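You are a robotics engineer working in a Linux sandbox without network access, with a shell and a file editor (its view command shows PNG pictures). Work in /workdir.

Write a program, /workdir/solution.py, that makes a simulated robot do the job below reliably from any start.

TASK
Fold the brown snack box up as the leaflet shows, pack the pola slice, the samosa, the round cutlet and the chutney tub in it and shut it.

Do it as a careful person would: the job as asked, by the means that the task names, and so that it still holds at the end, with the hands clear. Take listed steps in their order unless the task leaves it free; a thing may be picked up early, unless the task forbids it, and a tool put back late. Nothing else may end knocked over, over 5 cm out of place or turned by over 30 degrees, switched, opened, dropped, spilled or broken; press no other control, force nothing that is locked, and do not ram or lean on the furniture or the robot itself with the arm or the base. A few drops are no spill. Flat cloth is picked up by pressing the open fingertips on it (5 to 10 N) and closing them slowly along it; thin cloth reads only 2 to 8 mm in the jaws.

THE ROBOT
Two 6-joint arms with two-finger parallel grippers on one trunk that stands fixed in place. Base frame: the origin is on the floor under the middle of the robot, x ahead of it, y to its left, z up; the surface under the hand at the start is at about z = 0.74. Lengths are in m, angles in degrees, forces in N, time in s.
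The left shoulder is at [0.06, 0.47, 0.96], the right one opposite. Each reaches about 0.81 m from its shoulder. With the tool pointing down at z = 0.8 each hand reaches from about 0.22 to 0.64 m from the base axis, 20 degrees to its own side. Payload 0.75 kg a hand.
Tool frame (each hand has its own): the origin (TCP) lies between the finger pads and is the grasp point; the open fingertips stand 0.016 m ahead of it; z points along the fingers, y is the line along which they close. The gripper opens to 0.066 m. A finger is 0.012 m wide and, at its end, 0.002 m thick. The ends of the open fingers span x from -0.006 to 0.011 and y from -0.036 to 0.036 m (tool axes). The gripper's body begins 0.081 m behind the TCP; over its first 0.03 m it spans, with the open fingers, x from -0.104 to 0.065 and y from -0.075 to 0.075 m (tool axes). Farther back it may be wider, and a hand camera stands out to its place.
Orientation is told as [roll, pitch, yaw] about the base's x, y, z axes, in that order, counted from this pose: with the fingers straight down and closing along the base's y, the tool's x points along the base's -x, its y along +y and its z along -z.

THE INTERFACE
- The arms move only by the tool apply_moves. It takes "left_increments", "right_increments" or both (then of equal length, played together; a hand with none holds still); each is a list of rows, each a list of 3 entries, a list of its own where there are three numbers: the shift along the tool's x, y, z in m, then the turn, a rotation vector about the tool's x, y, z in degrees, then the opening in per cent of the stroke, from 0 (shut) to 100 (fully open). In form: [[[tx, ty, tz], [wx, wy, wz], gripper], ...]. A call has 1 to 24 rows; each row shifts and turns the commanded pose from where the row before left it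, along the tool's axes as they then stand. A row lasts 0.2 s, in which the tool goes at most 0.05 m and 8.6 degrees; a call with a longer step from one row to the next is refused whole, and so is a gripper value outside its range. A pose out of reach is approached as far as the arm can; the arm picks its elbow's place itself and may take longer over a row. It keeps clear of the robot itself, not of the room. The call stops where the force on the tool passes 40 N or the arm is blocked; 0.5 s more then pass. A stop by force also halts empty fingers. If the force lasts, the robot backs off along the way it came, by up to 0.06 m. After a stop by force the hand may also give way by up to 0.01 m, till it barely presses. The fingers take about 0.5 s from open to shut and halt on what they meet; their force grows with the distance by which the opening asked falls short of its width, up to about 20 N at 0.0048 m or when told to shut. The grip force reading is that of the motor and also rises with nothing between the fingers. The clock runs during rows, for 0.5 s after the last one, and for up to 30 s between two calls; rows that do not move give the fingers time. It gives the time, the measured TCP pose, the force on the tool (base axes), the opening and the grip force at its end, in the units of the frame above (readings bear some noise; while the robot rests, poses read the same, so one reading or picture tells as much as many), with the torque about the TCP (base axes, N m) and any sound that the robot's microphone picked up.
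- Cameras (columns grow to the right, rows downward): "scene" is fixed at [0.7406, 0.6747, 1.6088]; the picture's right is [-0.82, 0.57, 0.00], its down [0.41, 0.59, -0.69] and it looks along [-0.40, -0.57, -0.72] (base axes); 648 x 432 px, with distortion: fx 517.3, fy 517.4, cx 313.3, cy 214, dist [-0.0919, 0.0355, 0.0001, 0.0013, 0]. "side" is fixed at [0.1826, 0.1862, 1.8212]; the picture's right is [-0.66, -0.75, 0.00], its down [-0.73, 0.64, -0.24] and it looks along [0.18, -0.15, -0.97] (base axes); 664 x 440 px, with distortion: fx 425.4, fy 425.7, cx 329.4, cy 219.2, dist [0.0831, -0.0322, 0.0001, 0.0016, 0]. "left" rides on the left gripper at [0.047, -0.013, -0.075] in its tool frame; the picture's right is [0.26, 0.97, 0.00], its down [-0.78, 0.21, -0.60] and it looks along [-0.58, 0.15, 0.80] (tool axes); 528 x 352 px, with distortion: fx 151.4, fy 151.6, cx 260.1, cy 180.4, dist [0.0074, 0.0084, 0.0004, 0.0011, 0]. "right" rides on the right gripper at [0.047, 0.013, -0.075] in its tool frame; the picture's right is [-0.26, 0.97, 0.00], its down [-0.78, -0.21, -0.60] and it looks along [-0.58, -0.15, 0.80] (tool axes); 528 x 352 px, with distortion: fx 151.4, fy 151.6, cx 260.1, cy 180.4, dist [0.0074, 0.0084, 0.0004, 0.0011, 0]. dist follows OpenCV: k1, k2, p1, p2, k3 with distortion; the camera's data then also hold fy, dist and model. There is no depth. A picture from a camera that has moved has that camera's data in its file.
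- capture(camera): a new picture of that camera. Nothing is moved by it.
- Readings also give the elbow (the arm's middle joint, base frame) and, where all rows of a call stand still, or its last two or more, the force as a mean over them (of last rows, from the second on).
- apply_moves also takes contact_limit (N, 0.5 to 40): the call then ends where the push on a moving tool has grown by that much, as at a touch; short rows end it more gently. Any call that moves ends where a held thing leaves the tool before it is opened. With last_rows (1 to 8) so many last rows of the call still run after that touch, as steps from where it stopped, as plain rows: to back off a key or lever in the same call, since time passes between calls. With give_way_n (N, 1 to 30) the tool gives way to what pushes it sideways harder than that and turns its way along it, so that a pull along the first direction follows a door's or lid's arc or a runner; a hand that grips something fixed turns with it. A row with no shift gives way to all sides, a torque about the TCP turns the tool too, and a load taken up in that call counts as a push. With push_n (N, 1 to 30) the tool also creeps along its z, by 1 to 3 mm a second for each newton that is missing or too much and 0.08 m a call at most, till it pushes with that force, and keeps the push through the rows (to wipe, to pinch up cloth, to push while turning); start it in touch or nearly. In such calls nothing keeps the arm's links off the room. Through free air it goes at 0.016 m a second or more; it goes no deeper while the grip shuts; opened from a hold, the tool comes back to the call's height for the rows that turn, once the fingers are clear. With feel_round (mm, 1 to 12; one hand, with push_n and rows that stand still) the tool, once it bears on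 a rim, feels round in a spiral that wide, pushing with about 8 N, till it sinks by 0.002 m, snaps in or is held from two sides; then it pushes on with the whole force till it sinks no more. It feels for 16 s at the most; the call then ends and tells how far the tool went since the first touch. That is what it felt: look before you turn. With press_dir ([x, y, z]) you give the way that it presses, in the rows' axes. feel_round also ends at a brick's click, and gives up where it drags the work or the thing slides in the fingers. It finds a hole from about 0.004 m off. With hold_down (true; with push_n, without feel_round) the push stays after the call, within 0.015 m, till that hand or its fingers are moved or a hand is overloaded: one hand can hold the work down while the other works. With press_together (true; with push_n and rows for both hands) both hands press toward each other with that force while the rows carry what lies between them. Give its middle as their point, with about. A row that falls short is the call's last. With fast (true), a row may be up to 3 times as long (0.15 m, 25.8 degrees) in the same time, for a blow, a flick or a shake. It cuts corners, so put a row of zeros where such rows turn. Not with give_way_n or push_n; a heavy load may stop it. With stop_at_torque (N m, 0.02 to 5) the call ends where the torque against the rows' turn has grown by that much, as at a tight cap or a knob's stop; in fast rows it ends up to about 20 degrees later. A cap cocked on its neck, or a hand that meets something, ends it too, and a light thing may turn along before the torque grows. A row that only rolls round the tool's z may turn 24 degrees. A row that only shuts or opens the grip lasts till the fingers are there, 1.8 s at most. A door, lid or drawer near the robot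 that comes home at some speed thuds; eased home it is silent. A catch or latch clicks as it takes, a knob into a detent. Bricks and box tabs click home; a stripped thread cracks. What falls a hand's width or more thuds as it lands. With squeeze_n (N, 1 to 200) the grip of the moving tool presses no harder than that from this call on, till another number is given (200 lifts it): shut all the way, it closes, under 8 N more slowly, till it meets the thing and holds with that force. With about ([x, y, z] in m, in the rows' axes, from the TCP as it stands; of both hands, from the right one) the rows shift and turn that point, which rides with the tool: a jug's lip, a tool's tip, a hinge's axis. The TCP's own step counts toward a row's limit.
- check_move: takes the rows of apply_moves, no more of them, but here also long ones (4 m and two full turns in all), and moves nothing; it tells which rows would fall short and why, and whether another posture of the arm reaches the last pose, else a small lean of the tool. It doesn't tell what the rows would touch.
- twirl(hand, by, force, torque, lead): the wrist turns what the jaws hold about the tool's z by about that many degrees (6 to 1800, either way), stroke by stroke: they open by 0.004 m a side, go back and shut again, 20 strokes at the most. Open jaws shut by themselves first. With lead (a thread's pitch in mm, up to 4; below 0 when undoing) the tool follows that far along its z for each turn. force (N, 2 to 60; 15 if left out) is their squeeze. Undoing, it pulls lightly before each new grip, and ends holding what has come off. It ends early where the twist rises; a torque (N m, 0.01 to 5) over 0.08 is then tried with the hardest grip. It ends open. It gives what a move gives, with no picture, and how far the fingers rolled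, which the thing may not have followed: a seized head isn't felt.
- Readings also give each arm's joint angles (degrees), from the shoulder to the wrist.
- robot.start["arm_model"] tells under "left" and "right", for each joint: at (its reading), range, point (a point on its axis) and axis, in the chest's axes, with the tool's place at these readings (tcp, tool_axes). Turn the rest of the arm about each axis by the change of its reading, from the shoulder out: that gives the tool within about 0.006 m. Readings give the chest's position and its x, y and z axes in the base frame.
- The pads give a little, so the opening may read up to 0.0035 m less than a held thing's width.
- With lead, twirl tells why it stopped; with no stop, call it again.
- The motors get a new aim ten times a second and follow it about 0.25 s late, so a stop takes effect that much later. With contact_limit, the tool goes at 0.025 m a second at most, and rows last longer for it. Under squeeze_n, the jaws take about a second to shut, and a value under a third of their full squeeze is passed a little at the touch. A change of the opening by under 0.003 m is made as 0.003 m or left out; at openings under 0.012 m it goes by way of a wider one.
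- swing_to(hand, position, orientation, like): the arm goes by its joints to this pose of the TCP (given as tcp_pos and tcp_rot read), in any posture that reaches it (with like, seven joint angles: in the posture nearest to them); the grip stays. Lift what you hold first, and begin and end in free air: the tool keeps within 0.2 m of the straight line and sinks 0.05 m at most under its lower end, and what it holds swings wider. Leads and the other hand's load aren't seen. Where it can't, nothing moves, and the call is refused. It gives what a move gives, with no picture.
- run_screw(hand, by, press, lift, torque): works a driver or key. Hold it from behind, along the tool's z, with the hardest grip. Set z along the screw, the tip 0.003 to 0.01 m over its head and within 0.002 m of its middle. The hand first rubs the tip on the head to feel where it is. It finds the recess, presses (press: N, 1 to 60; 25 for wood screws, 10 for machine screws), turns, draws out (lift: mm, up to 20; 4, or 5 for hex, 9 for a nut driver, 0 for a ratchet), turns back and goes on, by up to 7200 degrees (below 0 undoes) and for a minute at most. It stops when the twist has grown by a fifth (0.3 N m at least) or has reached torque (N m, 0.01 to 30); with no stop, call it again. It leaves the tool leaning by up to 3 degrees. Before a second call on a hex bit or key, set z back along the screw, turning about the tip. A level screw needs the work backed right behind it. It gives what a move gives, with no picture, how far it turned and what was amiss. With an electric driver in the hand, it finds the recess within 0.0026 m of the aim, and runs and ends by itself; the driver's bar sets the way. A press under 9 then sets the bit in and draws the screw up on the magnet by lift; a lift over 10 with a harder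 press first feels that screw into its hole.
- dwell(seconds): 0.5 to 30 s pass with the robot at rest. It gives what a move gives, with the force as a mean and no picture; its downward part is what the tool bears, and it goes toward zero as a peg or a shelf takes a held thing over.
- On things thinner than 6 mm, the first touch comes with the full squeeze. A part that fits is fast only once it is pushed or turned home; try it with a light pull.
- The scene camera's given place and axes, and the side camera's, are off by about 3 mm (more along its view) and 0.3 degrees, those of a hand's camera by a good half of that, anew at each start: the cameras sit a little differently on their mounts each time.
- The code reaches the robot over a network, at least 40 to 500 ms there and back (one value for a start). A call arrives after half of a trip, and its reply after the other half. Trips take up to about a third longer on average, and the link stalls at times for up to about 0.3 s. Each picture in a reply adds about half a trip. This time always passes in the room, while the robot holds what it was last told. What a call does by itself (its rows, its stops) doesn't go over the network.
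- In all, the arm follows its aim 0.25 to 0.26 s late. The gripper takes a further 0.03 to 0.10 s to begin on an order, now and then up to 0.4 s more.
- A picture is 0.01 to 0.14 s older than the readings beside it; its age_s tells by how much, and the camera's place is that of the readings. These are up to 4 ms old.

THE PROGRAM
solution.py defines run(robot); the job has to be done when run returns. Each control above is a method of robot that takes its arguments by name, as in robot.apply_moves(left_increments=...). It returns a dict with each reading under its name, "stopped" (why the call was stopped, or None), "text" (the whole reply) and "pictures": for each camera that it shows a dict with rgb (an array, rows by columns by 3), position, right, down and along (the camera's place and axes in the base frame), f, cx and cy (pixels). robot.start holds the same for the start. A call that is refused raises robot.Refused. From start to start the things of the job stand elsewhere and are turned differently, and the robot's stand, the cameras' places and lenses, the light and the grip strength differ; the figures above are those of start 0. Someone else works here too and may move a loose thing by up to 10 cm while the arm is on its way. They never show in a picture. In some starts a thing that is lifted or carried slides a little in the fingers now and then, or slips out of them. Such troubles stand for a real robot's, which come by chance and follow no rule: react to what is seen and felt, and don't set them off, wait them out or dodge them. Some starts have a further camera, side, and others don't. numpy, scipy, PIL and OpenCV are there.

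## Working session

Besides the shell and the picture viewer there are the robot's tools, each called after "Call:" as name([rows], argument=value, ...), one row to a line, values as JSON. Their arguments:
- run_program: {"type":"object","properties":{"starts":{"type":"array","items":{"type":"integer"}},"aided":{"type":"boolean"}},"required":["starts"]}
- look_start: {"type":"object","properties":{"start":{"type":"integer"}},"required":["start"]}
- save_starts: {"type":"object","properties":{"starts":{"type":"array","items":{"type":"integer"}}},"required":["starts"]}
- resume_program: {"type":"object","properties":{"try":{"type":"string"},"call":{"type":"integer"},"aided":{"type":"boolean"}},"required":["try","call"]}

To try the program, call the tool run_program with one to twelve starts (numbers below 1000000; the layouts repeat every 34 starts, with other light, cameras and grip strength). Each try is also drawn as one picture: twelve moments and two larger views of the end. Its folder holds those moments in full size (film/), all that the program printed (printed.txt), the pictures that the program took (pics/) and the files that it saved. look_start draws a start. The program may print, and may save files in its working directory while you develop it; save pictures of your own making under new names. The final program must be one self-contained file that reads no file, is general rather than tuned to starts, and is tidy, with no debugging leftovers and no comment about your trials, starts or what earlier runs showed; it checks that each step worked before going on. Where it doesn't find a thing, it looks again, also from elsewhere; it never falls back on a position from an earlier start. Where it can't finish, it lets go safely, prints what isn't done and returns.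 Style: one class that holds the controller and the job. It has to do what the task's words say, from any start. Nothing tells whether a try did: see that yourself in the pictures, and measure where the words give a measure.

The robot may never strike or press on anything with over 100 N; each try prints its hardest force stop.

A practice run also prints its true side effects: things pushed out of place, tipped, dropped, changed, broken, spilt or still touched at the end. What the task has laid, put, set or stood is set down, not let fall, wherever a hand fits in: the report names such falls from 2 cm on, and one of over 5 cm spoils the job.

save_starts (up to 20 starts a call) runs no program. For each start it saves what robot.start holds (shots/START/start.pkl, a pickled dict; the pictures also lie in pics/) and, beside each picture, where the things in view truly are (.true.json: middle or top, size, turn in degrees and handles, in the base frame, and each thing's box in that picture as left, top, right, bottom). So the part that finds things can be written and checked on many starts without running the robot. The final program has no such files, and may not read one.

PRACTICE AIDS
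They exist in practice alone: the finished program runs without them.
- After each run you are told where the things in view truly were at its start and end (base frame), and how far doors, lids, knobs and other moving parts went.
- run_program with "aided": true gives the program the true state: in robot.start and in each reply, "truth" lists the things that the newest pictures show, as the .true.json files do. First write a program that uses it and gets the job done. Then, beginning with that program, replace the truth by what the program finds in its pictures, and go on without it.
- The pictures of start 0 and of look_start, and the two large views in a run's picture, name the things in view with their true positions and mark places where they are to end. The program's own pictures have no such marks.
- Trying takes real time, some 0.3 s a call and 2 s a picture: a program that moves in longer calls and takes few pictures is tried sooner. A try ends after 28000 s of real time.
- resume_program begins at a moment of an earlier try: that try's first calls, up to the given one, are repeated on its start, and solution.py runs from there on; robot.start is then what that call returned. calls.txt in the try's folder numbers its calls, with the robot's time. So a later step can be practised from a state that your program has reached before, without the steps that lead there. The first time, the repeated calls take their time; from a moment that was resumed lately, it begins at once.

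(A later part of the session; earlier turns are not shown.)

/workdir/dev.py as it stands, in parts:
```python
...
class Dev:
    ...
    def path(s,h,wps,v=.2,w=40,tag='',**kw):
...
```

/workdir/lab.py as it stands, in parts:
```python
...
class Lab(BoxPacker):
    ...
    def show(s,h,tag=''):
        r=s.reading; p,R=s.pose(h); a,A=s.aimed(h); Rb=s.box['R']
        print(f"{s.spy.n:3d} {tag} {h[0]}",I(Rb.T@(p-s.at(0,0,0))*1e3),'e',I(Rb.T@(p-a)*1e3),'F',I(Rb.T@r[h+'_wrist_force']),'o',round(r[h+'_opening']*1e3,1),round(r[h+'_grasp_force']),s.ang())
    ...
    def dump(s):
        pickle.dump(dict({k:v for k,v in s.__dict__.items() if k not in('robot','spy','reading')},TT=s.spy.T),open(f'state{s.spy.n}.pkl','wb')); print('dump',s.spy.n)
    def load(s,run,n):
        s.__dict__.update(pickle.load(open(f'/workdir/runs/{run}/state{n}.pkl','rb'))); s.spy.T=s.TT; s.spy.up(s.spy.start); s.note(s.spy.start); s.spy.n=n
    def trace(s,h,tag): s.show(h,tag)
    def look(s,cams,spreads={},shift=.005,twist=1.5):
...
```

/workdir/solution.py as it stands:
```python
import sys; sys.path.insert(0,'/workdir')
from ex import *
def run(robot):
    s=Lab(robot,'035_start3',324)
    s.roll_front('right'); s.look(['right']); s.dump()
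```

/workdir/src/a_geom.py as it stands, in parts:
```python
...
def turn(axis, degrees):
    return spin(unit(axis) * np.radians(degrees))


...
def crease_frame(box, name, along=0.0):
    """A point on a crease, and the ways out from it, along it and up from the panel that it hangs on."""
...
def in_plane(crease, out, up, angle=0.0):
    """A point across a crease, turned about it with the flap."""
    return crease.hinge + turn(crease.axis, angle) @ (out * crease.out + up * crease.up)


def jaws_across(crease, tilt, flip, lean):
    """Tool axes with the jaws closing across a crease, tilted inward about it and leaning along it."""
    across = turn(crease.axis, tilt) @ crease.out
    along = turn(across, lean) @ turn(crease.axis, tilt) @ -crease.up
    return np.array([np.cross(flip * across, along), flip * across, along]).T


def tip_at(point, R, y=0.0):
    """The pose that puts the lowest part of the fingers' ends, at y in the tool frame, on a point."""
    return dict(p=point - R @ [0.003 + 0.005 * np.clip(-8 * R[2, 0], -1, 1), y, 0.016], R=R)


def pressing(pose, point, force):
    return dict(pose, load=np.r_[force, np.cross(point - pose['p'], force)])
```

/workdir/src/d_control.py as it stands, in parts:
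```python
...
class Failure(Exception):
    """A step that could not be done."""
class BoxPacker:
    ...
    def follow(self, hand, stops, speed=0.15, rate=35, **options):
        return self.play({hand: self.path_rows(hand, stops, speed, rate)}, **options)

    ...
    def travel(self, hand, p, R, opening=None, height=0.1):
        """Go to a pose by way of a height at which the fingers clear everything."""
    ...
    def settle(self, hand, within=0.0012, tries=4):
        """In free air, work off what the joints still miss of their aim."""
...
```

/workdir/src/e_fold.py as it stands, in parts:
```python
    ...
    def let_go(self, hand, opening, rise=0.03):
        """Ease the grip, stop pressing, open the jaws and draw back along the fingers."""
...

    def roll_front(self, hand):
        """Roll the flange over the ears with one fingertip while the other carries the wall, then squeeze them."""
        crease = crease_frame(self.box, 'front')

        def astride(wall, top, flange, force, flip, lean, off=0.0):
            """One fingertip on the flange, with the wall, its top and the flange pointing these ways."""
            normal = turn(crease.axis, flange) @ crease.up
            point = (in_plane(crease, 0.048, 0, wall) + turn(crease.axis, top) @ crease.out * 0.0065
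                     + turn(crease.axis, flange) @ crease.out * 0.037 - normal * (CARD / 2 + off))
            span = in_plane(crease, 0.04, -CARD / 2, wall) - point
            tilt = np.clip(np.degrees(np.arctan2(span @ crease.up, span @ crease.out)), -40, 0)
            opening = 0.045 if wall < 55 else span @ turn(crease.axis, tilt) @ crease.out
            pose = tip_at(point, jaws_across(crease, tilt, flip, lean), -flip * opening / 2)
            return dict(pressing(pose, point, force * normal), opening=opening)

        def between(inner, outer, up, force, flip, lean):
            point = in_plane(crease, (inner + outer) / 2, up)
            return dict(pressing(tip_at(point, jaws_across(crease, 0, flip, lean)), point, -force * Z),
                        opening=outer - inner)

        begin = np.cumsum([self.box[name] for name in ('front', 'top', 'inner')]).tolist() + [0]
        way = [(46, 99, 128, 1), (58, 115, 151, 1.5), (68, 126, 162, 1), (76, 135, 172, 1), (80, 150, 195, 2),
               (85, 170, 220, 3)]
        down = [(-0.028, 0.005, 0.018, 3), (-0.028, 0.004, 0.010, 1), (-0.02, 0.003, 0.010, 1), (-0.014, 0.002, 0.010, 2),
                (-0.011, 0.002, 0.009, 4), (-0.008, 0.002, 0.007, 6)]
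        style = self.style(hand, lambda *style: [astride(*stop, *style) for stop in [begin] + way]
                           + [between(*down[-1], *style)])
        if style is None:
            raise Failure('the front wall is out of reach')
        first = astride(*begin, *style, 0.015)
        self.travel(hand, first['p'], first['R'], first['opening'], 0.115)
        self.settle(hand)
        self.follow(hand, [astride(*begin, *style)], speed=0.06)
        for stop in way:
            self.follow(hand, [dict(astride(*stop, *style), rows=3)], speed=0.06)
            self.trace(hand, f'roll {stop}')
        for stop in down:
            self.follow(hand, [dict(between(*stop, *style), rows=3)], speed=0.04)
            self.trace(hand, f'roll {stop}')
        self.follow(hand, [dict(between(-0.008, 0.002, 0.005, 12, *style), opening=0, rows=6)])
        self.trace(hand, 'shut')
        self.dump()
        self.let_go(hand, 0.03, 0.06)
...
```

View /workdir/start0/pics/000_scene.png

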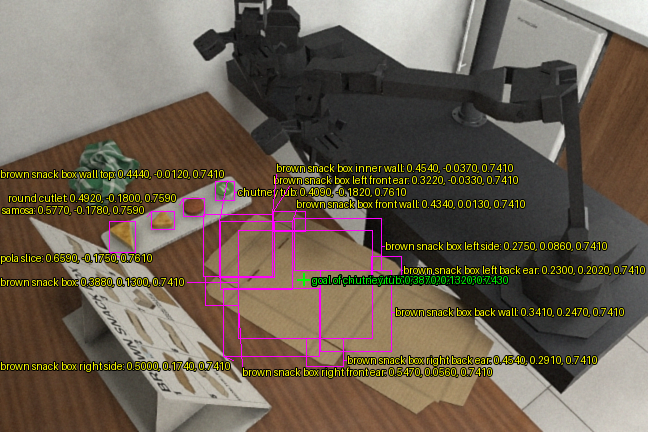

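```bash
cd /workdir; ls runs | tail -15; ls runs/036_start3 runs/036_start3/pics runs/036_start3/film; cat runs/036_start3/out.txt | cut -c1-260; ls v | tail -40; cat shots/3/pics/*scene.true.json | python3 -c "
import json,sys
d=json.load(sys.stdin)
for t in d['things']: print(t)
"
```

```text
022_start3
023_start3
024_start3
025_start3
026_start3
027_start3
028_start3
029_start3
030_start3
031_start3
032_start3
033_start3
034_start3
035_start3
036_start3
runs/036_start3:
calls.txt
film
film.png
fit042_0.jpg
out.txt
pics
printed.txt
solution.py
state341.pkl
state345.pkl

runs/036_start3/film:
00_624s.png
01_624s.png
02_624s.png
03_658s.png
04_658s.png
05_658s.png
06_658s.png
07_658s.png
08_658s.png
09_685s.png
10_685s.png
11_685s.png

runs/036_start3/pics:
377_right.json
377_right.png
399_right.json
399_right.png
329 roll (46, 99, 128, 1) r 8,-143,69 e 2,-2,-2 F -3,-4,1 o 44.9 0 T[0.377, 0.117] 0 front=43.9 top=49.6 inner=35.4 ns=78.6 fs=77.8 nfe=75.8 ffe=77.0 nbe=75.3 fbe=76.3
330 roll (58, 115, 151, 1.5) r 7,-125,64 e 2,-4,-2 F -2,-5,2 o 45.0 0 T[0.377, 0.117] 0 front=51.7 top=56.3 inner=42.5 ns=78.4 fs=77.4 nfe=78.5 ffe=77.7 nbe=75.3 fbe=76.3
331 roll (68, 126, 162, 1) r 8,-114,64 e 3,-4,-1 F -3,-6,2 o 45.4 1 T[0.377, 0.117] 0 front=62.0 top=55.6 inner=43.4 ns=78.4 fs=77.2 nfe=85.2 ffe=87.8 nbe=75.3 fbe=76.3
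332 roll (76, 135, 172, 1) r 9,-104,65 e 4,-4,0 F -4,-6,3 o 45.2 0 T[0.377, 0.117] 0 front=71.8 top=54.8 inner=43.5 ns=78.9 fs=78.1 nfe=97.8 ffe=101.0 nbe=75.3 fbe=76.3
333 roll (80, 150, 195, 2) r 9,-89,67 e 4,1,8 F -4,-5,8 o 42.4 1 T[0.377, 0.117] 0 front=83.5 top=53.9 inner=46.5 ns=84.2 fs=84.2 nfe=112.2 ffe=116.8 nbe=75.3 fbe=76.3
334 roll (85, 170, 220, 3) r 10,-83,64 e 5,5,19 F -6,-8,17 o 38.2 6 T[0.377, 0.117] 0 front=91.6 top=52.2 inner=48.7 ns=89.2 fs=90.4 nfe=121.3 ffe=126.8 nbe=75.3 fbe=76.3
335 roll (-0.028, 0.005, 0.018, 3) r 10,-84,63 e 4,6,27 F -5,-8,23 o 37.3 12 T[0.377, 0.117] 0 front=91.6 top=48.0 inner=54.7 ns=89.6 fs=91.0 nfe=120.5 ffe=126.2 nbe=75.3 fbe=76.3
336 roll (-0.028, 0.004, 0.01, 1) r 10,-84,63 e 5,6,34 F -10,-14,27 o 37.2 13 T[0.377, 0.117] 0 front=91.6 top=48.1 inner=55.1 ns=89.9 fs=91.5 nfe=120.4 ffe=126.2 nbe=75.3 fbe=76.3
337 roll (-0.02, 0.003, 0.01, 1) r 10,-86,63 e 5,7,34 F -4,-5,20 o 31.9 29 T[0.377, 0.117] 0 front=91.5 top=31.2 inner=76.6 ns=90.1 fs=92.1 nfe=117.1 ffe=122.8 nbe=75.3 fbe=76.3
338 roll (-0.014, 0.002, 0.01, 2) r 10,-87,63 e 5,8,34 F -6,-6,22 o 29.8 32 T[0.377, 0.117] 0 front=91.5 top=25.5 inner=83.7 ns=90.3 fs=92.2 nfe=115.7 ffe=121.1 nbe=75.3 fbe=76.3
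339 roll (-0.011, 0.002, 0.009, 4) r 11,-88,63 e 5,9,35 F -3,-5,23 o 28.6 33 T[0.377, 0.117] 0 front=91.4 top=21.2 inner=88.8 ns=90.3 fs=92.2 nfe=114.6 ffe=119.7 nbe=75.3 fbe=76.3
340 roll (-0.008, 0.002, 0.007, 6) r 10,-88,63 e 5,10,37 F -3,-3,26 o 27.6 33 T[0.378, 0.117] 0 front=91.4 top=18.6 inner=92.1 ns=90.4 fs=92.2 nfe=113.8 ffe=118.5 nbe=75.3 fbe=76.3
   !! 341 apply_moves stopped in row 6 (right hand): the force on the tool passed its limit at 40 N (the readings are from after the stop); the commanded pose is now the measured one []
341 shut r 10,-90,61 e 0,0,0 F -2,-3,-1 o 29.4 1 T[0.378, 0.117] 0 front=89.3 top=51.2 inner=64.8 ns=88.5 fs=84.5 nfe=89.5 ffe=92.7 nbe=75.3 fbe=76.3
dump 341
344 off r 2,-88,135 e 0,0,0 F 1,1,1 o 31.2 0 T[0.379, 0.119] 1 front=52.0 top=45.5 inner=42.8 ns=86.8 fs=82.2 nfe=84.8 ffe=81.3 nbe=75.3 fbe=76.3
345 fit42 72 0.68 d [1.5 3. ] 0.4 front=53/52 top=44/46 inner=42/43 ns=87/87 nfe=85/85 nbe=75/75 fs=84/82 ffe=81/81 fbe=75/76
dump 345
a.png
b.png
blank.png
{'name': 'brown snack box', 'centre': [0.351, 0.113, 0.741], 'size': [0.193, 0.203, 0.003], 'yaw': 0.0, 'tilt': 0, 'foot_top_z': [0.74, 0.743], 'box': [179, 195, 319, 312]}
{'name': 'pola slice', 'centre': [0.344, -0.199, 0.761], 'size': [0.079, 0.048, 0.022], 'yaw': 71.0, 'tilt': 0, 'foot_top_z': [0.75, 0.772], 'box': [354, 314, 391, 359]}
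{'name': 'brown snack box inside', 'top': [0.351, 0.115, 0.743], 'size': [0.166, 0.166], 'yaw': 0.0}
{'name': 'samosa', 'centre': [0.422, -0.225, 0.759], 'size': [0.05, 0.045, 0.019], 'yaw': 71.0, 'tilt': 0, 'foot_top_z': [0.75, 0.769], 'box': [402, 300, 431, 325]}
{'name': 'round cutlet', 'centre': [0.502, -0.253, 0.759], 'size': [0.05, 0.05, 0.019], 'yaw': -109.0, 'tilt': 0, 'foot_top_z': [0.75, 0.769], 'box': [435, 280, 464, 307]}
{'name': 'chutney tub', 'centre': [0.58, -0.28, 0.761], 'size': [0.047, 0.047, 0.023], 'yaw': 71.0, 'tilt': 0, 'foot_top_z': [0.75, 0.773]}
{'name': 'brown snack box front wall', 'centre': [0.35, -0.012, 0.741], 'moves': 'turns', 'axis': [-1.0, 0.01, 0.0], 'pivot': [0.35, 0.012, 0.741], 'now': -0.0, 'shut_open': [90.0, 0.0], 'box': [253, 244, 339, 328]}
{'name': 'brown snack box wall top', 'centre': [0.35, -0.04, 0.741], 'moves': 'turns', 'axis': [-1.0, 0.01, 0.0], 'pivot': [0.35, -0.036, 0.741], 'now': -0.0, 'shut_open': [90.0, 0.0], 'box': [274, 258, 340, 328]}
{'name': 'brown snack box left side', 'centre': [0.23, 0.114, 0.741], 'moves': 'turns', 'axis': [0.01, 1.0, 0.0], 'pivot': [0.254, 0.114, 0.741], 'now': 0.0, 'shut_open': [90.0, 0.0], 'box': [162, 254, 253, 329]}
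{'name': 'brown snack box right side', 'centre': [0.471, 0.113, 0.741], 'moves': 'turns', 'axis': [-0.01, -1.0, 0.0], 'pivot': [0.447, 0.113, 0.741], 'now': 0.0, 'shut_open': [90.0, 0.0], 'box': [247, 188, 333, 244]}
{'name': 'brown snack box inner wall', 'centre': [0.35, -0.067, 0.741], 'handles': [[0.35, -0.082, 0.741]], 'moves': 'turns', 'axis': [-1.0, 0.01, 0.0], 'pivot': [0.35, -0.043, 0.741], 'now': 0.0, 'shut_open': [90.0, 0.0], 'box': [277, 260, 358, 341]}
{'name': 'brown snack box left front ear', 'centre': [0.23, -0.013, 0.741], 'handles': [[0.239, -0.036, 0.741]], 'moves': 'turns', 'axis': [-1.0, 0.01, 0.0], 'pivot': [0.229, 0.016, 0.741], 'now': -0.0, 'shut_open': [90.0, 0.0], 'box': [235, 312, 275, 344]}
{'name': 'brown snack box right front ear', 'centre': [0.471, -0.015, 0.741], 'handles': [[0.466, -0.037, 0.741]], 'moves': 'turns', 'axis': [-1.0, 0.01, 0.0], 'pivot': [0.471, 0.015, 0.741], 'now': -0.0, 'shut_open': [90.0, 0.0], 'box': [319, 230, 353, 258]}
{'name': 'brown snack box back wall', 'centre': [0.351, 0.239, 0.741], 'moves': 'turns', 'axis': [1.0, -0.01, 0.0], 'pivot': [0.351, 0.215, 0.741], 'now': -0.0, 'shut_open': [90.0, 0.0], 'box': [163, 184, 246, 253]}
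{'name': 'small white board', 'centre': [0.462, -0.239, 0.745], 'size': [0.11, 0.34, 0.01], 'yaw': 71.0, 'tilt': 0, 'foot_top_z': [0.74, 0.75], 'box': [339, 263, 470, 379]}
{'name': 'brown snack box left back ear', 'centre': [0.231, 0.239, 0.741], 'handles': [[0.241, 0.26, 0.741]], 'moves': 'turns', 'axis': [1.0, -0.01, 0.0], 'pivot': [0.23, 0.212, 0.741], 'now': 0.0, 'shut_open': [90.0, 0.0], 'box': [149, 240, 179, 268]}
```

```bash
cd /workdir; for r in 031 032 033 034; do echo == $r; cat runs/${r}_start3/out.txt | sed 's/ nbe=.*//; s/T\[[^]]*\]//' | cut -c1-200; done; cat runs/031_start3/solution.py; sed -n 262,270p src/e_fold.py
```

```text
== 031
316 roll (52, 62, 112, 1, 1) r 3,-157,97 e 0,-1,0 F -3,-7,0 o 65.8 0  0 front=52.6 top=9.9 inner=48.2 ns=79.0 fs=77.4 nfe=79.2 ffe=78.0
317 roll (62, 72, 140, 1, 1.5) r 3,-134,92 e 0,-1,0 F -3,-7,2 o 65.8 0  0 front=61.8 top=12.6 inner=64.0 ns=79.0 fs=77.0 nfe=82.2 ffe=81.2
318 roll (70, 82, 165, 1, 2) r 3,-119,80 e 0,-1,0 F -5,-7,3 o 65.8 0  0 front=69.0 top=15.2 inner=79.3 ns=79.0 fs=77.0 nfe=84.3 ffe=83.6
319 roll (73, 88, 185, 1, 3) r 3,-109,74 e 0,2,6 F -3,-6,8 o 65.9 0  0 front=78.1 top=15.8 inner=81.8 ns=79.0 fs=77.6 nfe=86.7 ffe=95.6
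320 roll (76, 95, 205, 0.02, 3) r 3,-96,66 e 0,4,10 F -2,-3,9 o 44.2 0  0 front=80.4 top=16.5 inner=91.0 ns=83.2 fs=83.5 nfe=96.1 ffe=97.8
321 roll (82, 102, 225, 0.012, 4) r 3,-95,49 e 0,1,3 F -5,-6,6 o 34.3 1  0 front=85.9 top=18.5 inner=117.7 ns=88.7 fs=88.7 nfe=89.3 ffe=89.3
322 roll (-0.027, 0.006, 0.018, 4) r 2,-91,36 e -1,0,0 F -5,-6,4 o 34.4 0  0 front=88.2 top=17.9 inner=127.0 ns=89.2 fs=89.2 nfe=89.5 ffe=89.5
323 roll (-0.027, 0.004, 0.008, 2) r 2,-89,30 e -1,1,4 F -5,-8,5 o 29.5 3  0 front=90.0 top=16.8 inner=130.4 ns=89.1 fs=87.5 nfe=89.6 ffe=89.6
324 roll (-0.02, 0.002, 0.008, 2) r 2,-91,27 e -1,1,2 F 5,7,1 o 23.8 9  0 front=90.5 top=25.1 inner=130.7 ns=89.1 fs=87.9 nfe=90.0 ffe=89.9
325 roll (-0.013, 0.002, 0.007, 4) r 2,-95,27 e -1,1,3 F 1,2,2 o 16.7 10  0 front=90.5 top=39.2 inner=127.3 ns=89.3 fs=88.3 nfe=89.9 ffe=89.9
326 roll (-0.008, 0.002, 0.005, 6) r 2,-98,26 e -1,1,4 F 4,7,5 o 11.4 9  0 front=90.6 top=51.0 inner=123.7 ns=89.6 fs=88.6 nfe=90.0 ffe=90.0
327 shut r 2,-99,25 e -1,0,5 F -6,-7,20 o 8.2 33  0 front=90.6 top=58.2 inner=121.1 ns=89.7 fs=88.7 nfe=90.0 ffe=90.0
dump 327
331 off r 0,-100,67 e -3,-1,-4 F 0,-1,-2 o 30.4 0  0 front=74.7 top=31.1 inner=82.4 ns=88.0 fs=85.0 nfe=88.2 ffe=87.4
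332 fit41 51 0.96 d [5.  4.1] 0.8 front=74/74 top=30/31 inner=84/81 ns=88/88 nfe=88/88
dump 332
== 032
328 dwell r 3,-99,25 e 0,0,5 F -4,-5,19 o 8.2 33  0 front=90.5 top=59.4 inner=120.0 ns=89.7 fs=88.7 nfe=89.9 ffe=90.0
329 ease r 1,-98,19 e -2,-1,-7 F 0,-1,-1 o 14.4 1  0 front=90.3 top=54.1 inner=119.9 ns=89.6 fs=88.5 nfe=89.8 ffe=89.8
330 up r -1,-97,33 e -4,-1,-12 F 6,9,-10 o 12.5 5  0 front=90.5 top=49.3 inner=123.1 ns=89.4 fs=88.3 nfe=90.0 ffe=89.9
331 shut r -2,-99,33 e -5,0,-12 F 8,14,-2 o 8.0 32  0 front=90.6 top=57.3 inner=122.0 ns=89.6 fs=88.4 nfe=90.0 ffe=90.0
332 drag0.022 r -2,-99,33 e -5,0,-6 F -2,0,18 o 8.0 33  0 front=90.6 top=58.3 inner=121.1 ns=89.6 fs=88.5 nfe=90.0 ffe=90.0
333 drag0.014 r -2,-99,33 e -5,0,2 F -6,-6,24 o 8.0 33  0 front=90.6 top=58.9 inner=120.5 ns=89.6 fs=88.5 nfe=90.0 ffe=90.0
334 drag0.006 r -1,-98,33 e -4,0,10 F -11,-17,31 o 8.0 33  0 front=90.5 top=59.3 inner=120.1 ns=89.6 fs=88.5 nfe=90.0 ffe=90.0
335 dwell r -1,-98,33 e -4,0,10 F -11,-14,33 o 8.0 33  0 front=90.5 top=59.8 inner=119.7 ns=89.6 fs=88.5 nfe=90.0 ffe=90.0
   !! 336 apply_moves stopped in row 2 (right hand): the force on the tool passed its limit at 40 N (the readings are from after the stop); the commanded pose is now the measured one []
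336 ease r -3,-99,18 e 0,0,0 F 2,2,4 o 16.6 0  0 front=90.4 top=55.4 inner=119.7 ns=89.5 fs=88.2 nfe=89.8 ffe=89.8
337 up r 2,-96,48 e -1,1,3 F 0,1,-6 o 14.6 3  1 tilt5 front=90.1 top=49.5 inner=120.4 back=4.7 ns=89.2 fs=88.1 nfe=89.7 ffe=89.7
338 shut r 4,-97,49 e 1,1,3 F 4,9,-7 o 8.4 31  1 tilt4 front=90.6 top=56.9 inner=122.3 back=4.4 ns=89.3 fs=88.2 nfe=90.0 ffe=90.0
339 drag0.022 r 2,-101,33 e -1,-2,-6 F 2,4,13 o 8.0 29  1 front=90.5 top=59.3 inner=120.1 ns=89.4 fs=88.3 nfe=90.0 ffe=90.0
340 drag0.014 r 2,-101,33 e -1,-2,2 F -1,1,17 o 8.0 29  1 front=90.5 top=59.3 inner=120.1 ns=89.3 fs=88.3 nfe=90.0 ffe=90.0
341 drag0.006 r 2,-100,33 e -1,-2,10 F -10,-13,25 o 8.0 30  1 front=90.5 top=59.4 inner=120.0 ns=89.3 fs=88.3 nfe=90.0 ffe=90.0
342 dwell r 3,-100,33 e 0,-1,10 F -9,-11,23 o 8.0 30  1 front=90.5 top=59.6 inner=119.8 ns=89.3 fs=88.3 nfe=90.0 ffe=90.0
343 ease r 5,-97,28 e 2,0,3 F -2,-5,-2 o 14.8 3  1 tilt3 front=90.2 top=52.3 inner=119.5 back=2.8 ns=89.0 fs=87.8 nfe=89.7 ffe=89.7
344 up r 7,-96,50 e 4,0,4 F 4,4,-6 o 14.9 3  1 tilt7 front=90.3 top=50.2 inner=120.7 back=6.6 ns=88.9 fs=87.7 nfe=89.8 ffe=89.8
345 shut r 6,-99,47 e 3,-1,1 F 6,10,-6 o 8.6 33  1 tilt5 front=90.6 top=58.2 inner=121.1 back=4.9 ns=89.0 fs=87.9 nfe=89.9 ffe=89.9
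346 drag0.022 r 2,-103,29 e -1,-4,-11 F 1,3,9 o 8.2 32  0 front=90.5 top=59.9 inner=119.6 ns=89.0 fs=87.9 nfe=90.0 ffe=90.0
347 drag0.014 r 2,-102,29 e -1,-4,-3 F 0,-1,16 o 8.2 32  0 front=90.5 top=59.9 inner=119.6 ns=89.0 fs=87.9 nfe=90.0 ffe=90.0
348 drag0.006 r 3,-102,29 e 0,-4,5 F -5,-7,20 o 8.2 32  0 front=90.5 top=59.9 inner=119.6 ns=89.0 fs=87.9 nfe=90.0 ffe=90.0
349 dwell r 3,-102,29 e 0,-3,5 F -5,-7,20 o 8.2 32  0 front=90.5 top=59.9 inner=119.6 ns=89.0 fs=87.9 nfe=90.0 ffe=90.0
== 033
329 ease r 1,-88,28 e -2,1,2 F -6,-10,2 o 31.4 1  0 front=87.4 top=41.6 inner=106.9 ns=89.2 fs=88.3 nfe=90.0 ffe=90.0
330 up r 1,-89,28 e -2,1,-5 F 3,3,-5 o 31.9 3  0 front=87.2 top=40.5 inner=106.9 ns=89.1 fs=88.3 nfe=90.0 ffe=90.0
331 shut 0.0085 r 1,-99,28 e -2,-1,-5 F 7,8,-1 o 9.0 11  0 front=90.6 top=56.6 inner=121.9 ns=89.0 fs=87.6 nfe=90.0 ffe=90.0
   !! 332 apply_moves stopped in row 3 (right hand): the held thing left the tool; the commanded pose is now the measured one []
332 drag0.012 r 0,-98,24 e 0,0,0 F -1,0,0 o 9.6 6  0 front=90.5 top=57.3 inner=120.9 ns=89.0 fs=87.8 nfe=90.0 ffe=90.0
333 drag0.008 r 1,-98,24 e -2,0,-1 F -4,-2,6 o 9.4 6  1 front=90.5 top=58.4 inner=120.1 ns=89.0 fs=87.8 nfe=90.0 ffe=90.0
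334 drag0.004 r 2,-98,24 e -1,0,3 F -6,-7,7 o 9.4 6  1 front=90.5 top=58.6 inner=119.9 ns=89.0 fs=87.9 nfe=90.0 ffe=90.0
335 dwell r 2,-98,24 e -1,0,3 F -6,-7,8 o 9.4 6  1 front=90.5 top=59.0 inner=119.7 ns=89.0 fs=87.9 nfe=90.0 ffe=90.0
337 ease r 9,-92,36 e 6,-3,10 F -7,-14,1 o 29.8 4  2 tilt1 front=88.9 top=43.4 inner=106.5 ns=88.8 fs=86.2 nfe=90.0 ffe=90.0
338 up r 9,-92,40 e 6,-3,7 F -1,-2,-5 o 29.4 2  2 tilt2 front=88.8 top=43.1 inner=106.4 back=2.2 ns=88.8 fs=86.1 nfe=90.0 ffe=90.0
339 shut 0.0075 r 8,-99,37 e 5,-1,3 F 6,9,1 o 8.6 13  1 tilt1 front=90.6 top=57.0 inner=121.6 ns=88.6 fs=87.6 nfe=90.0 ffe=90.0
340 drag0.012 r 7,-99,34 e 4,-1,4 F -2,-2,7 o 8.4 12  1 front=90.5 top=59.2 inner=120.2 ns=88.7 fs=87.8 nfe=90.0 ffe=90.0
341 drag0.008 r 7,-99,33 e 4,-1,8 F -7,-9,15 o 8.5 13  1 front=90.5 top=59.8 inner=119.6 ns=88.7 fs=87.8 nfe=90.0 ffe=90.0
342 drag0.004 r 7,-99,33 e 4,-1,12 F -5,-8,16 o 8.5 12  1 front=90.5 top=60.1 inner=119.3 ns=88.7 fs=87.9 nfe=90.0 ffe=90.0
343 dwell r 7,-99,33 e 4,-1,12 F -6,-7,16 o 8.5 12  1 front=90.5 top=60.4 inner=119.1 ns=88.7 fs=87.9 nfe=90.0 ffe=90.0
345 ease r 9,-87,40 e 6,2,15 F -5,-9,2 o 31.2 1  1 front=86.8 top=43.1 inner=100.2 ns=88.5 fs=87.7 nfe=90.0 ffe=90.0
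346 up r 9,-86,44 e 6,3,11 F 4,4,-2 o 31.2 1  1 tilt1 front=86.6 top=43.0 inner=99.3 ns=88.5 fs=87.7 nfe=90.0 ffe=90.0
347 shut 0.0065 r 4,-95,40 e 1,3,7 F 6,11,-1 o 9.0 17  1 front=90.6 top=54.6 inner=122.4 ns=88.5 fs=87.5 nfe=90.0 ffe=90.0
348 drag0.012 r 4,-96,40 e 1,2,11 F -1,0,11 o 8.3 15  1 front=90.6 top=58.5 inner=120.6 ns=88.5 fs=87.7 nfe=90.0 ffe=90.0
349 drag0.008 r 4,-95,40 e 1,3,15 F -1,-1,17 o 8.3 15  1 front=90.5 top=59.9 inner=119.5 ns=88.6 fs=87.8 nfe=90.0 ffe=90.0
350 drag0.004 r 5,-95,40 e 2,3,18 F -5,-5,20 o 8.4 15  1 front=90.5 top=60.2 inner=119.2 ns=88.6 fs=87.9 nfe=90.0 ffe=90.0
351 dwell r 5,-95,39 e 2,3,18 F -5,-5,20 o 8.4 15  1 front=90.5 top=60.4 inner=119.1 ns=88.6 fs=87.9 nfe=90.0 ffe=90.0
== 034
301 grip (-1, 0) r 5,-170,39 e 2,-5,-4 F -3,-8,4 o 2.0 33  0 top=8.2 inner=63.5 ns=87.2 fs=82.1 nfe=75.1 ffe=76.3
302 lift 0.25 r 5,-160,61 e 2,-5,-2 F -5,-9,-2 o 1.9 32  0 front=21.4 top=7.7 inner=50.9 ns=86.7 fs=82.1 nfe=75.2 ffe=76.3
303 lift 0.50 r 6,-142,79 e 3,-4,0 F -5,-11,-1 o 1.9 33  0 front=42.7 top=7.7 inner=39.4 ns=82.2 fs=81.1 nfe=78.3 ffe=77.2
304 lift 0.75 r 5,-129,89 e 2,-5,0 F -4,-13,0 o 1.9 33  0 front=61.0 top=5.6 inner=23.6 ns=80.3 fs=78.4 nfe=82.7 ffe=81.6
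305 lift 1.00 r 6,-110,95 e 3,-4,2 F -3,-11,3 o 1.9 32  0 front=81.7 top=5.0 inner=3.6 ns=80.3 fs=78.0 nfe=87.7 ffe=87.4
306 slid r 1,-106,73 e -2,3,8 F -1,-3,8 o 13.9 17  0 front=45.7 top=16.4 inner=88.6 ns=80.2 fs=77.8 nfe=77.6 ffe=77.1
311 clamp r 2,-106,68 e -1,2,3 F -5,-6,24 o 13.8 33  0 front=42.6 top=17.4 inner=95.3 ns=81.1 fs=80.3 nfe=77.1 ffe=78.7
312 lower 0.17 r 2,-125,44 e -1,-7,-19 F -5,-2,8 o 6.6 33  0 top=15.7 inner=121.5 ns=87.2 fs=82.4 nfe=75.9 ffe=77.1
313 lower 0.33 r 2,-128,46 e -1,0,-12 F -4,-2,11 o 5.4 33  0 top=9.9 inner=121.7 ns=87.2 fs=82.4 nfe=75.9 ffe=77.1
314 lower 0.50 r 2,-129,47 e -1,6,-4 F -5,2,14 o 4.7 33  0 top=7.0 inner=121.6 ns=87.2 fs=82.4 nfe=75.9 ffe=77.1
315 lower 0.67 r 2,-128,47 e -1,11,5 F -5,2,20 o 4.4 33  0 top=5.5 inner=122.7 ns=87.2 fs=82.4 nfe=75.9 ffe=77.1
316 lower 0.83 r 1,-127,46 e -2,16,14 F -4,5,24 o 4.3 33  0 top=3.4 inner=126.8 ns=87.2 fs=82.4 nfe=75.9 ffe=77.1
import sys; sys.path.insert(0,'/workdir')
from ex import *
def run(robot):
    s=Lab(robot,'030_start3',309)
    s.roll_front('right'); s.look(['right']); s.dump()
            point = (in_plane(crease, 0.048, 0, wall) + turn(crease.axis, top) @ crease.out * 0.0065
                     + turn(crease.axis, flange) @ crease.out * 0.037 - normal * (CARD / 2 + off))
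            span = in_plane(crease, 0.04, -CARD / 2, wall) - point
            tilt = np.clip(np.degrees(np.arctan2(span @ crease.up, span @ crease.out)), -40, 0)
            opening = 0.045 if wall < 55 else span @ turn(crease.axis, tilt) @ crease.out
            pose = tip_at(point, jaws_across(crease, tilt, flip, lean), -flip * opening / 2)
            return dict(pressing(pose, point, force * normal), opening=opening)

        def between(inner, outer, up, force, flip, lean):
```

```bash
cd /workdir; python3 - <<'E'
s=open('src/e_fold.py').read()
i=s.index('    def roll_front')
s=s[:i]+'''    def roll_front(self, hand):
        """Stand the front wall up with one finger, roll its flange over the ears with the other and squeeze."""
        crease = crease_frame(self.box, 'front')

        def astride(wall, height, tilt, opening, push, press, flip, lean, off=0.0):
            """The outer fingertip on the wall at this height, the inner one pressing down."""
            point = in_plane(crease, height, -CARD / 2 - off, wall)
            R = jaws_across(crease, tilt, flip, lean)
            pose = tip_at(point, R, flip * opening / 2)
            load = pressing(pose, point, push * turn(crease.axis, wall) @ crease.up)['load']
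            load = load + pressing(pose, point - flip * opening * R[:, 1], -press * Z)['load']
            return dict(pose, load=load, opening=opening)

        start = self.box['front']
        way = [(70, 0.036, 0, STROKE, 2, 0), (91, 0.036, -10, STROKE, 4, 0), (91, 0.038, -30, STROKE, 4, 0),
               (91, 0.038, -30, 0.046, 4, 0), (91, 0.036, -15, 0.042, 4, 2), (91, 0.034, 0, 0.036, 4, 3),
               (91, 0.024, 0, 0.03, 4, 3), (91, 0.014, 0, 0.026, 3, 1), (91, 0.012, 0, 0.016, 3, 2),
               (91, 0.012, 0, 0.011, 2, 3)]
        style = self.style(hand, lambda *style: [astride(start, 0.036, 0, STROKE, 0, 0, *style)]
                           + [astride(*stop, *style) for stop in way])
        if style is None:
            raise Failure('the front wall is out of reach')
        first = astride(start, 0.04, 0, STROKE, 0, 0, *style)
        first['p'] = first['p'] + 0.012 * crease.out
        self.travel(hand, first['p'], first['R'], STROKE, 0.115)
        self.settle(hand)
        for stop in way:
            self.follow(hand, [dict(astride(*stop, *style), rows=3)], speed=0.05)
            self.trace(hand, f'roll {stop}')
        self.follow(hand, [dict(opening=0, rows=6)])
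        self.trace(hand, 'shut')
        self.dump()
        self.let_go(hand, 0.03, 0.06)
        self.trace(hand, 'off')
'''
open('src/e_fold.py','w').write(s)
E
cat > solution.py <<'E'
import sys; sys.path.insert(0,'/workdir')
from ex import *
def run(robot):
    s=Lab(robot,'036_start3',345)
    s.roll_front('right'); s.look(['right']); s.dump()
E
cat o.sh
```

```text
#!/bin/bash
r=$(ls -d runs/* | tail -1); cat $r/out.txt | cut -c1-${1:-330}
```

Call:
resume_program(try="036_start3", call=345, aided=true)

```text
start 3: the program ran to its end; ended at 707 s after 15 calls; force stops 1, the hardest at 40 N; side effects: none; picture: runs/037_start3/film.png
truly, at the start (base frame, m): brown snack box middle [0.351, 0.113, 0.741], turned 0.0 degrees; pola slice middle [0.344, -0.199, 0.761], turned 71.0 degrees; brown snack box inside top [0.351, 0.115, 0.743], turned 0.0 degrees; samosa middle [0.422, -0.225, 0.759], turned 71.0 degrees; round cutlet middle [0.502, -0.253, 0.759], turned -109.0 degrees; chutney tub middle [0.58, -0.28, 0.761], turned 71.0 degrees; brown snack box front wall middle [0.35, -0.012, 0.741], turned to -0.0 degrees (shut 90.0, open 0.0); brown snack box wall top middle [0.35, -0.04, 0.741], turned to -0.0 degrees (shut 90.0, open 0.0); brown snack box left side middle [0.23, 0.114, 0.741], turned to 0.0 degrees (shut 90.0, open 0.0); brown snack box right side middle [0.471, 0.113, 0.741], turned to 0.0 degrees (shut 90.0, open 0.0); brown snack box inner wall middle [0.35, -0.067, 0.741], turned to 0.0 degrees (shut 90.0, open 0.0); brown snack box left front ear middle [0.23, -0.013, 0.741], turned to -0.0 degrees (shut 90.0, open 0.0); brown snack box right front ear middle [0.471, -0.015, 0.741], turned to -0.0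 degrees (shut 90.0, open 0.0); brown snack box back wall middle [0.351, 0.239, 0.741], turned to -0.0 degrees (shut 90.0, open 0.0); small white board middle [0.462, -0.239, 0.745], turned 71.0 degrees; brown snack box left back ear middle [0.231, 0.239, 0.741], turned to 0.0 degrees (shut 90.0, open 0.0)
truly, at the end (base frame, m): brown snack box middle [0.373, 0.112, 0.742], turned 1.0 degrees; pola slice middle [0.344, -0.199, 0.761], turned 71.0 degrees; brown snack box inside top [0.373, 0.114, 0.743], turned 1.0 degrees; samosa middle [0.422, -0.225, 0.759], turned 71.0 degrees; round cutlet middle [0.502, -0.253, 0.759], turned -109.0 degrees; chutney tub middle [0.58, -0.28, 0.761], turned 71.0 degrees; brown snack box inner wall middle [0.375, 0.003, 0.796], turned to 58.0 degrees (shut 90.0, open 0.0); brown snack box wall top middle [0.375, -0.019, 0.783], turned to 45.6 degrees (shut 90.0, open 0.0); brown snack box back wall middle [0.371, 0.238, 0.742], turned to -0.0 degrees (shut 90.0, open 0.0); brown snack box front wall middle [0.375, -0.004, 0.761], turned to 52.0 degrees (shut 90.0, open 0.0); brown snack box right back ear middle [0.445, 0.218, 0.769], turned to 76.1 degrees (shut 90.0, open 0.0); brown snack box left front ear middle [0.306, 0.01, 0.767], turned to 84.9 degrees (shut 90.0, open 0.0); brown snack box left back ear middle [0.3, 0.216, 0.767], turned to 75.1 degrees (shut 90.0, open 0.0); brown snack box right front ear middle [0.446, 0.011, 0.769], turned to 81.4 degrees (shut 90.0, open 0.0); brown snack box right side middle [0.473, 0.114, 0.765], turned to 82.2 degrees (shut 90.0, open 0.0); brown snack box left side middle [0.275, 0.111, 0.766], turned to 86.8 degrees (shut 90.0, open 0.0)
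truly, parts that move: brown snack box front wall turns from 90 (shut) to 0 (open) degrees: -0 at the start, -0 to 91.6 on the way, 52 at the end; brown snack box wall top turns from 90 (shut) to 0 (open) degrees: -0 at the start, -0 to 77.1 on the way, 45.6 at the end; brown snack box left side turns from 90 (shut) to 0 (open) degrees: 0 at the start, 0 to 90.4 on the way, 86.8 at the end; brown snack box right side turns from 90 (shut) to 0 (open) degrees: 0 at the start, 0 to 92.2 on the way, 82.2 at the end; brown snack box inner wall turns from 90 (shut) to 0 (open) degrees: 0 at the start, 0 to 109.9 on the way, 58 at the end; brown snack box left front ear turns from 90 (shut) to 0 (open) degrees: -0 at the start, -0 to 121.3 on the way, 84.9 at the end; brown snack box right front ear turns from 90 (shut) to 0 (open) degrees: -0 at the start, -0 to 126.8 on the way, 81.4 at the end; brown snack box back wall turns from 90 (shut) to 0 (open) degrees: -0 at the start, -0.3 to 0.9 on the way, -0 at the end
```

```bash
cd /workdir; ./o.sh 230 | sed 's/ nbe=.*//'
```

```text
347 roll (70, 0.036, 0, 0.066, 2, 0) r 7,-83,54 e 2,-1,2 F -4,-10,2 o 66.0 0 T[0.379, 0.119] 1 front=74.4 top=45.4 inner=42.7 ns=85.7 fs=80.2 nfe=87.5 ffe=86.0
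348 roll (91, 0.036, -10, 0.066, 4, 0) r 4,-73,55 e -1,0,-5 F 5,4,-3 o 66.0 0 T[0.379, 0.119] 1 front=90.6 top=41.0 inner=41.4 ns=85.7 fs=80.5 nfe=92.0 ffe=98.1
349 roll (91, 0.038, -30, 0.066, 4, 0) r 2,-81,65 e -3,2,-6 F 5,3,-4 o 66.0 0 T[0.378, 0.12] 0 front=90.4 top=41.0 inner=41.4 ns=85.6 fs=80.5 nfe=91.7 ffe=97.8
350 roll (91, 0.038, -30, 0.046, 4, 0) r 3,-87,64 e -3,4,-2 F 4,4,-3 o 46.2 1 T[0.379, 0.124] 0 tilt1 front=87.5 top=43.7 inner=43.7 ns=85.6 fs=80.9 nfe=89.3 ffe=91.8
351 roll (91, 0.036, -15, 0.042, 4, 2) r -2,-75,67 e -7,11,7 F -2,-5,5 o 42.4 0 T[0.376, 0.144] -1 front=75.1 top=49.7 inner=51.9 ns=85.5 fs=81.8 nfe=87.6 ffe=91.3
352 roll (91, 0.034, 0, 0.036, 4, 3) r -2,-71,61 e -8,13,8 F -2,-3,6 o 36.7 1 T[0.375, 0.145] -1 front=76.5 top=53.8 inner=67.9 ns=88.8 fs=88.8 nfe=88.5 ffe=88.5
353 roll (91, 0.024, 0, 0.03, 4, 3) r -3,-71,59 e -8,16,17 F 2,7,9 o 31.0 4 T[0.375, 0.145] -1 front=78.6 top=52.8 inner=73.4 ns=89.5 fs=89.5 nfe=88.9 ffe=88.9
354 roll (91, 0.014, 0, 0.026, 3, 1) r -5,-77,37 e -10,13,4 F 1,2,3 o 26.2 0 T[0.374, 0.134] -1 front=87.5 top=72.4 inner=81.7 ns=89.4 fs=88.8 nfe=89.4 ffe=89.4
355 roll (91, 0.012, 0, 0.016, 3, 2) r -5,-81,35 e -10,13,4 F 5,9,1 o 15.7 7 T[0.373, 0.133] 0 front=88.8 top=77.1 inner=91.7 ns=89.4 fs=88.6 nfe=89.5 ffe=89.5
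356 roll (91, 0.012, 0, 0.011, 2, 3) r -5,-86,35 e -10,12,4 F 3,10,2 o 13.3 13 T[0.373, 0.13] 0 front=89.2 top=72.6 inner=99.5 ns=89.4 fs=88.5 nfe=89.6 ffe=89.5
357 shut r -3,-88,35 e -8,10,4 F 2,4,2 o 8.2 33 T[0.373, 0.13] 1 front=90.0 top=70.3 inner=109.9 ns=89.3 fs=88.3 nfe=89.6 ffe=89.6
dump 357
359 off r -4,-97,88 e 1,0,-1 F 2,2,-1 o 29.8 0 T[0.373, 0.112] 1 front=52.0 top=45.6 inner=58.0 ns=86.8 fs=82.2 nfe=84.9 ffe=81.4
360 fit43 53 0.68 d [5.5 4. ] 0.3 front=52/52 top=45/46 inner=58/58 ns=87/87 nfe=85/85
dump 360
```

```bash
cd /workdir; ls runs/029_start3/pics runs/030_start3/pics | grep png | tr '\n' ' '; ls runs/037_start3/pics; python3 - <<'E'
import cv2,glob
fs=sorted(glob.glob('runs/029_start3/pics/*right.png'))[:4]
print(fs)
import numpy as np
ims=[cv2.resize(cv2.imread(f),None,fx=1.5,fy=1.5,interpolation=cv2.INTER_CUBIC) for f in fs]
while len(ims)<4: ims.append(ims[-1]*0)
cv2.imwrite('v/a.png',np.vstack([np.hstack(ims[:2]),np.hstack(ims[2:])]))
E
```

```text
186_left.png 189_right.png 190_right.png 192_right.png 195_right.png 197_right.png 198_right.png 204_left.png 209_left.png 211_left.png 221_left.png 222_left.png 231_left.png 238_left.png 251_left.png 260_left.png 269_left.png 278_left.png 280_left.png 293_left.png 307_left.png 320_left.png 337_left.png 343_left.png 349_right.png 359_right.png 378_right.png 400_right.json
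400_right.png
416_right.json
416_right.png
['runs/029_start3/pics/189_right.png', 'runs/029_start3/pics/190_right.png', 'runs/029_start3/pics/192_right.png', 'runs/029_start3/pics/195_right.png']
```

View /workdir/v/a.png

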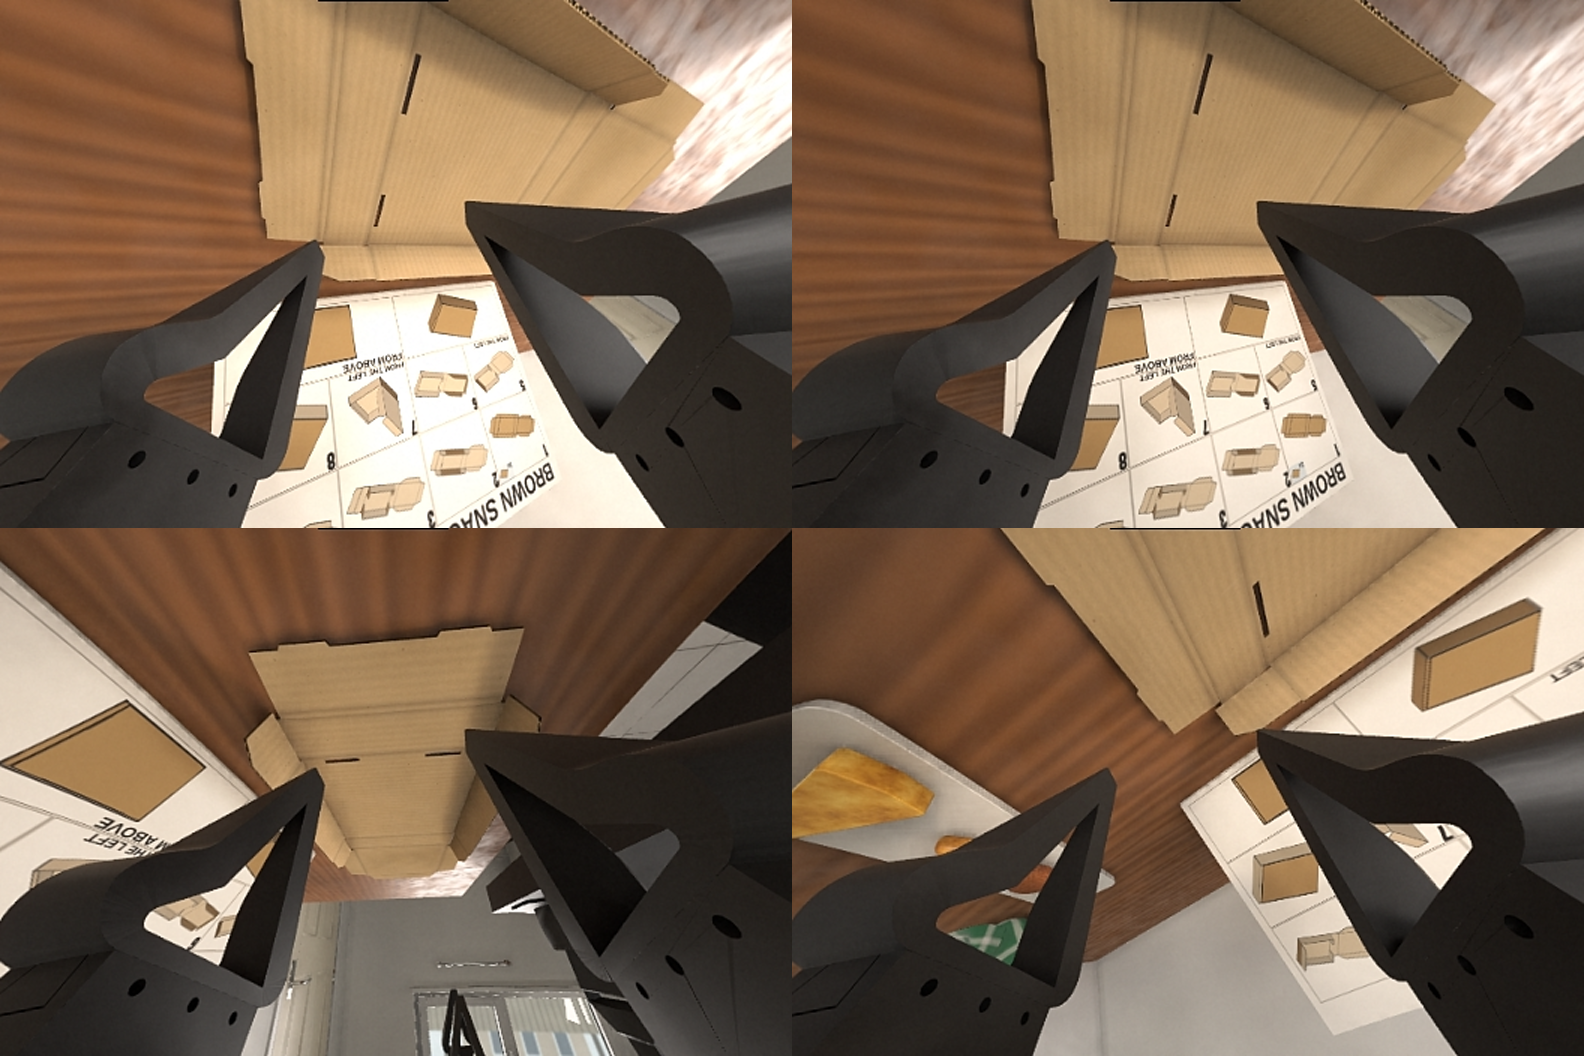

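```bash
cd /workdir; cat > solution.py <<'E'
import sys; sys.path.insert(0,'/workdir')
from ex import *
def run(robot):
    s=Lab(robot,'037_start3',357); h='right'
    s.show('left','L')
    s.spy.capture(camera='left'); s.spy.capture(camera='right')
    for f in (14,10,7,5,3,2,200,5,3):
        s.follow(h,[dict(opening=0,rows=6)],squeeze_n=f); s.show(h,f'sq{f}')
    s.dump()
    s.spy.capture(camera='left'); s.spy.capture(camera='right')
E
```

```text
(no output)
```

Call:
resume_program(try="037_start3", call=357, aided=true)

```text
start 3: the program ran to its end; ended at 720 s after 13 calls; force stops 0; side effects: snack box front is still touched; snack box inner is still touched; picture: runs/038_start3/film.png
truly, at the start (base frame, m): brown snack box middle [0.351, 0.113, 0.741], turned 0.0 degrees; pola slice middle [0.344, -0.199, 0.761], turned 71.0 degrees; brown snack box inside top [0.351, 0.115, 0.743], turned 0.0 degrees; samosa middle [0.422, -0.225, 0.759], turned 71.0 degrees; round cutlet middle [0.502, -0.253, 0.759], turned -109.0 degrees; chutney tub middle [0.58, -0.28, 0.761], turned 71.0 degrees; brown snack box front wall middle [0.35, -0.012, 0.741], turned to -0.0 degrees (shut 90.0, open 0.0); brown snack box wall top middle [0.35, -0.04, 0.741], turned to -0.0 degrees (shut 90.0, open 0.0); brown snack box left side middle [0.23, 0.114, 0.741], turned to 0.0 degrees (shut 90.0, open 0.0); brown snack box right side middle [0.471, 0.113, 0.741], turned to 0.0 degrees (shut 90.0, open 0.0); brown snack box inner wall middle [0.35, -0.067, 0.741], turned to 0.0 degrees (shut 90.0, open 0.0); brown snack box left front ear middle [0.23, -0.013, 0.741], turned to -0.0 degrees (shut 90.0, open 0.0); brown snack box right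 front ear middle [0.471, -0.015, 0.741], turned to -0.0 degrees (shut 90.0, open 0.0); brown snack box back wall middle [0.351, 0.239, 0.741], turned to -0.0 degrees (shut 90.0, open 0.0); small white board middle [0.462, -0.239, 0.745], turned 71.0 degrees; brown snack box left back ear middle [0.231, 0.239, 0.741], turned to 0.0 degrees (shut 90.0, open 0.0)
truly, at the end (base frame, m): brown snack box middle [0.374, 0.126, 0.742], turned 1.0 degrees; pola slice middle [0.344, -0.199, 0.761], turned 71.0 degrees; brown snack box inside top [0.374, 0.128, 0.743], turned 1.0 degrees; samosa middle [0.422, -0.225, 0.759], turned 71.0 degrees; round cutlet middle [0.502, -0.253, 0.759], turned -109.0 degrees; chutney tub middle [0.58, -0.28, 0.761], turned 71.0 degrees; brown snack box inner wall middle [0.376, 0.031, 0.768], turned to 109.0 degrees (shut 90.0, open 0.0); brown snack box front wall middle [0.377, 0.025, 0.766], turned to 89.9 degrees (shut 90.0, open 0.0); brown snack box wall top middle [0.376, 0.028, 0.791], turned to 71.1 degrees (shut 90.0, open 0.0); brown snack box left front ear middle [0.309, 0.027, 0.766], turned to 89.6 degrees (shut 90.0, open 0.0); brown snack box back wall middle [0.371, 0.252, 0.742], turned to -0.1 degrees (shut 90.0, open 0.0); brown snack box right back ear middle [0.443, 0.233, 0.766], turned to 76.1 degrees (shut 90.0, open 0.0); brown snack box left back ear middle [0.301, 0.23, 0.766], turned to 75.1 degrees (shut 90.0, open 0.0); brown snack box right side middle [0.471, 0.129, 0.766], turned to 88.4 degrees (shut 90.0, open 0.0); brown snack box left side middle [0.277, 0.124, 0.766], turned to 89.3 degrees (shut 90.0, open 0.0); brown snack box lid middle [0.368, 0.373, 0.741], turned to 0.1 degrees (shut 90.0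, open 0.0)
truly, parts that move: brown snack box front wall turns from 90 (shut) to 0 (open) degrees: -0 at the start, -0 to 90.6 on the way, 89.9 at the end; brown snack box wall top turns from 90 (shut) to 0 (open) degrees: -0 at the start, -0 to 77.1 on the way, 71.1 at the end; brown snack box left side turns from 90 (shut) to 0 (open) degrees: 0 at the start, 0 to 89.5 on the way, 89.3 at the end; brown snack box right side turns from 90 (shut) to 0 (open) degrees: 0 at the start, 0 to 89.5 on the way, 88.4 at the end; brown snack box inner wall turns from 90 (shut) to 0 (open) degrees: 0 at the start, 0 to 109.9 on the way, 109 at the end; brown snack box left front ear turns from 90 (shut) to 0 (open) degrees: -0 at the start, -0 to 92 on the way, 89.6 at the end; brown snack box right front ear turns from 90 (shut) to 0 (open) degrees: -0 at the start, -0 to -0 on the way, -0 at the end; brown snack box back wall turns from 90 (shut) to 0 (open) degrees: -0 at the start, -0.3 to 0.9 on the way, -0.1 at the end
```

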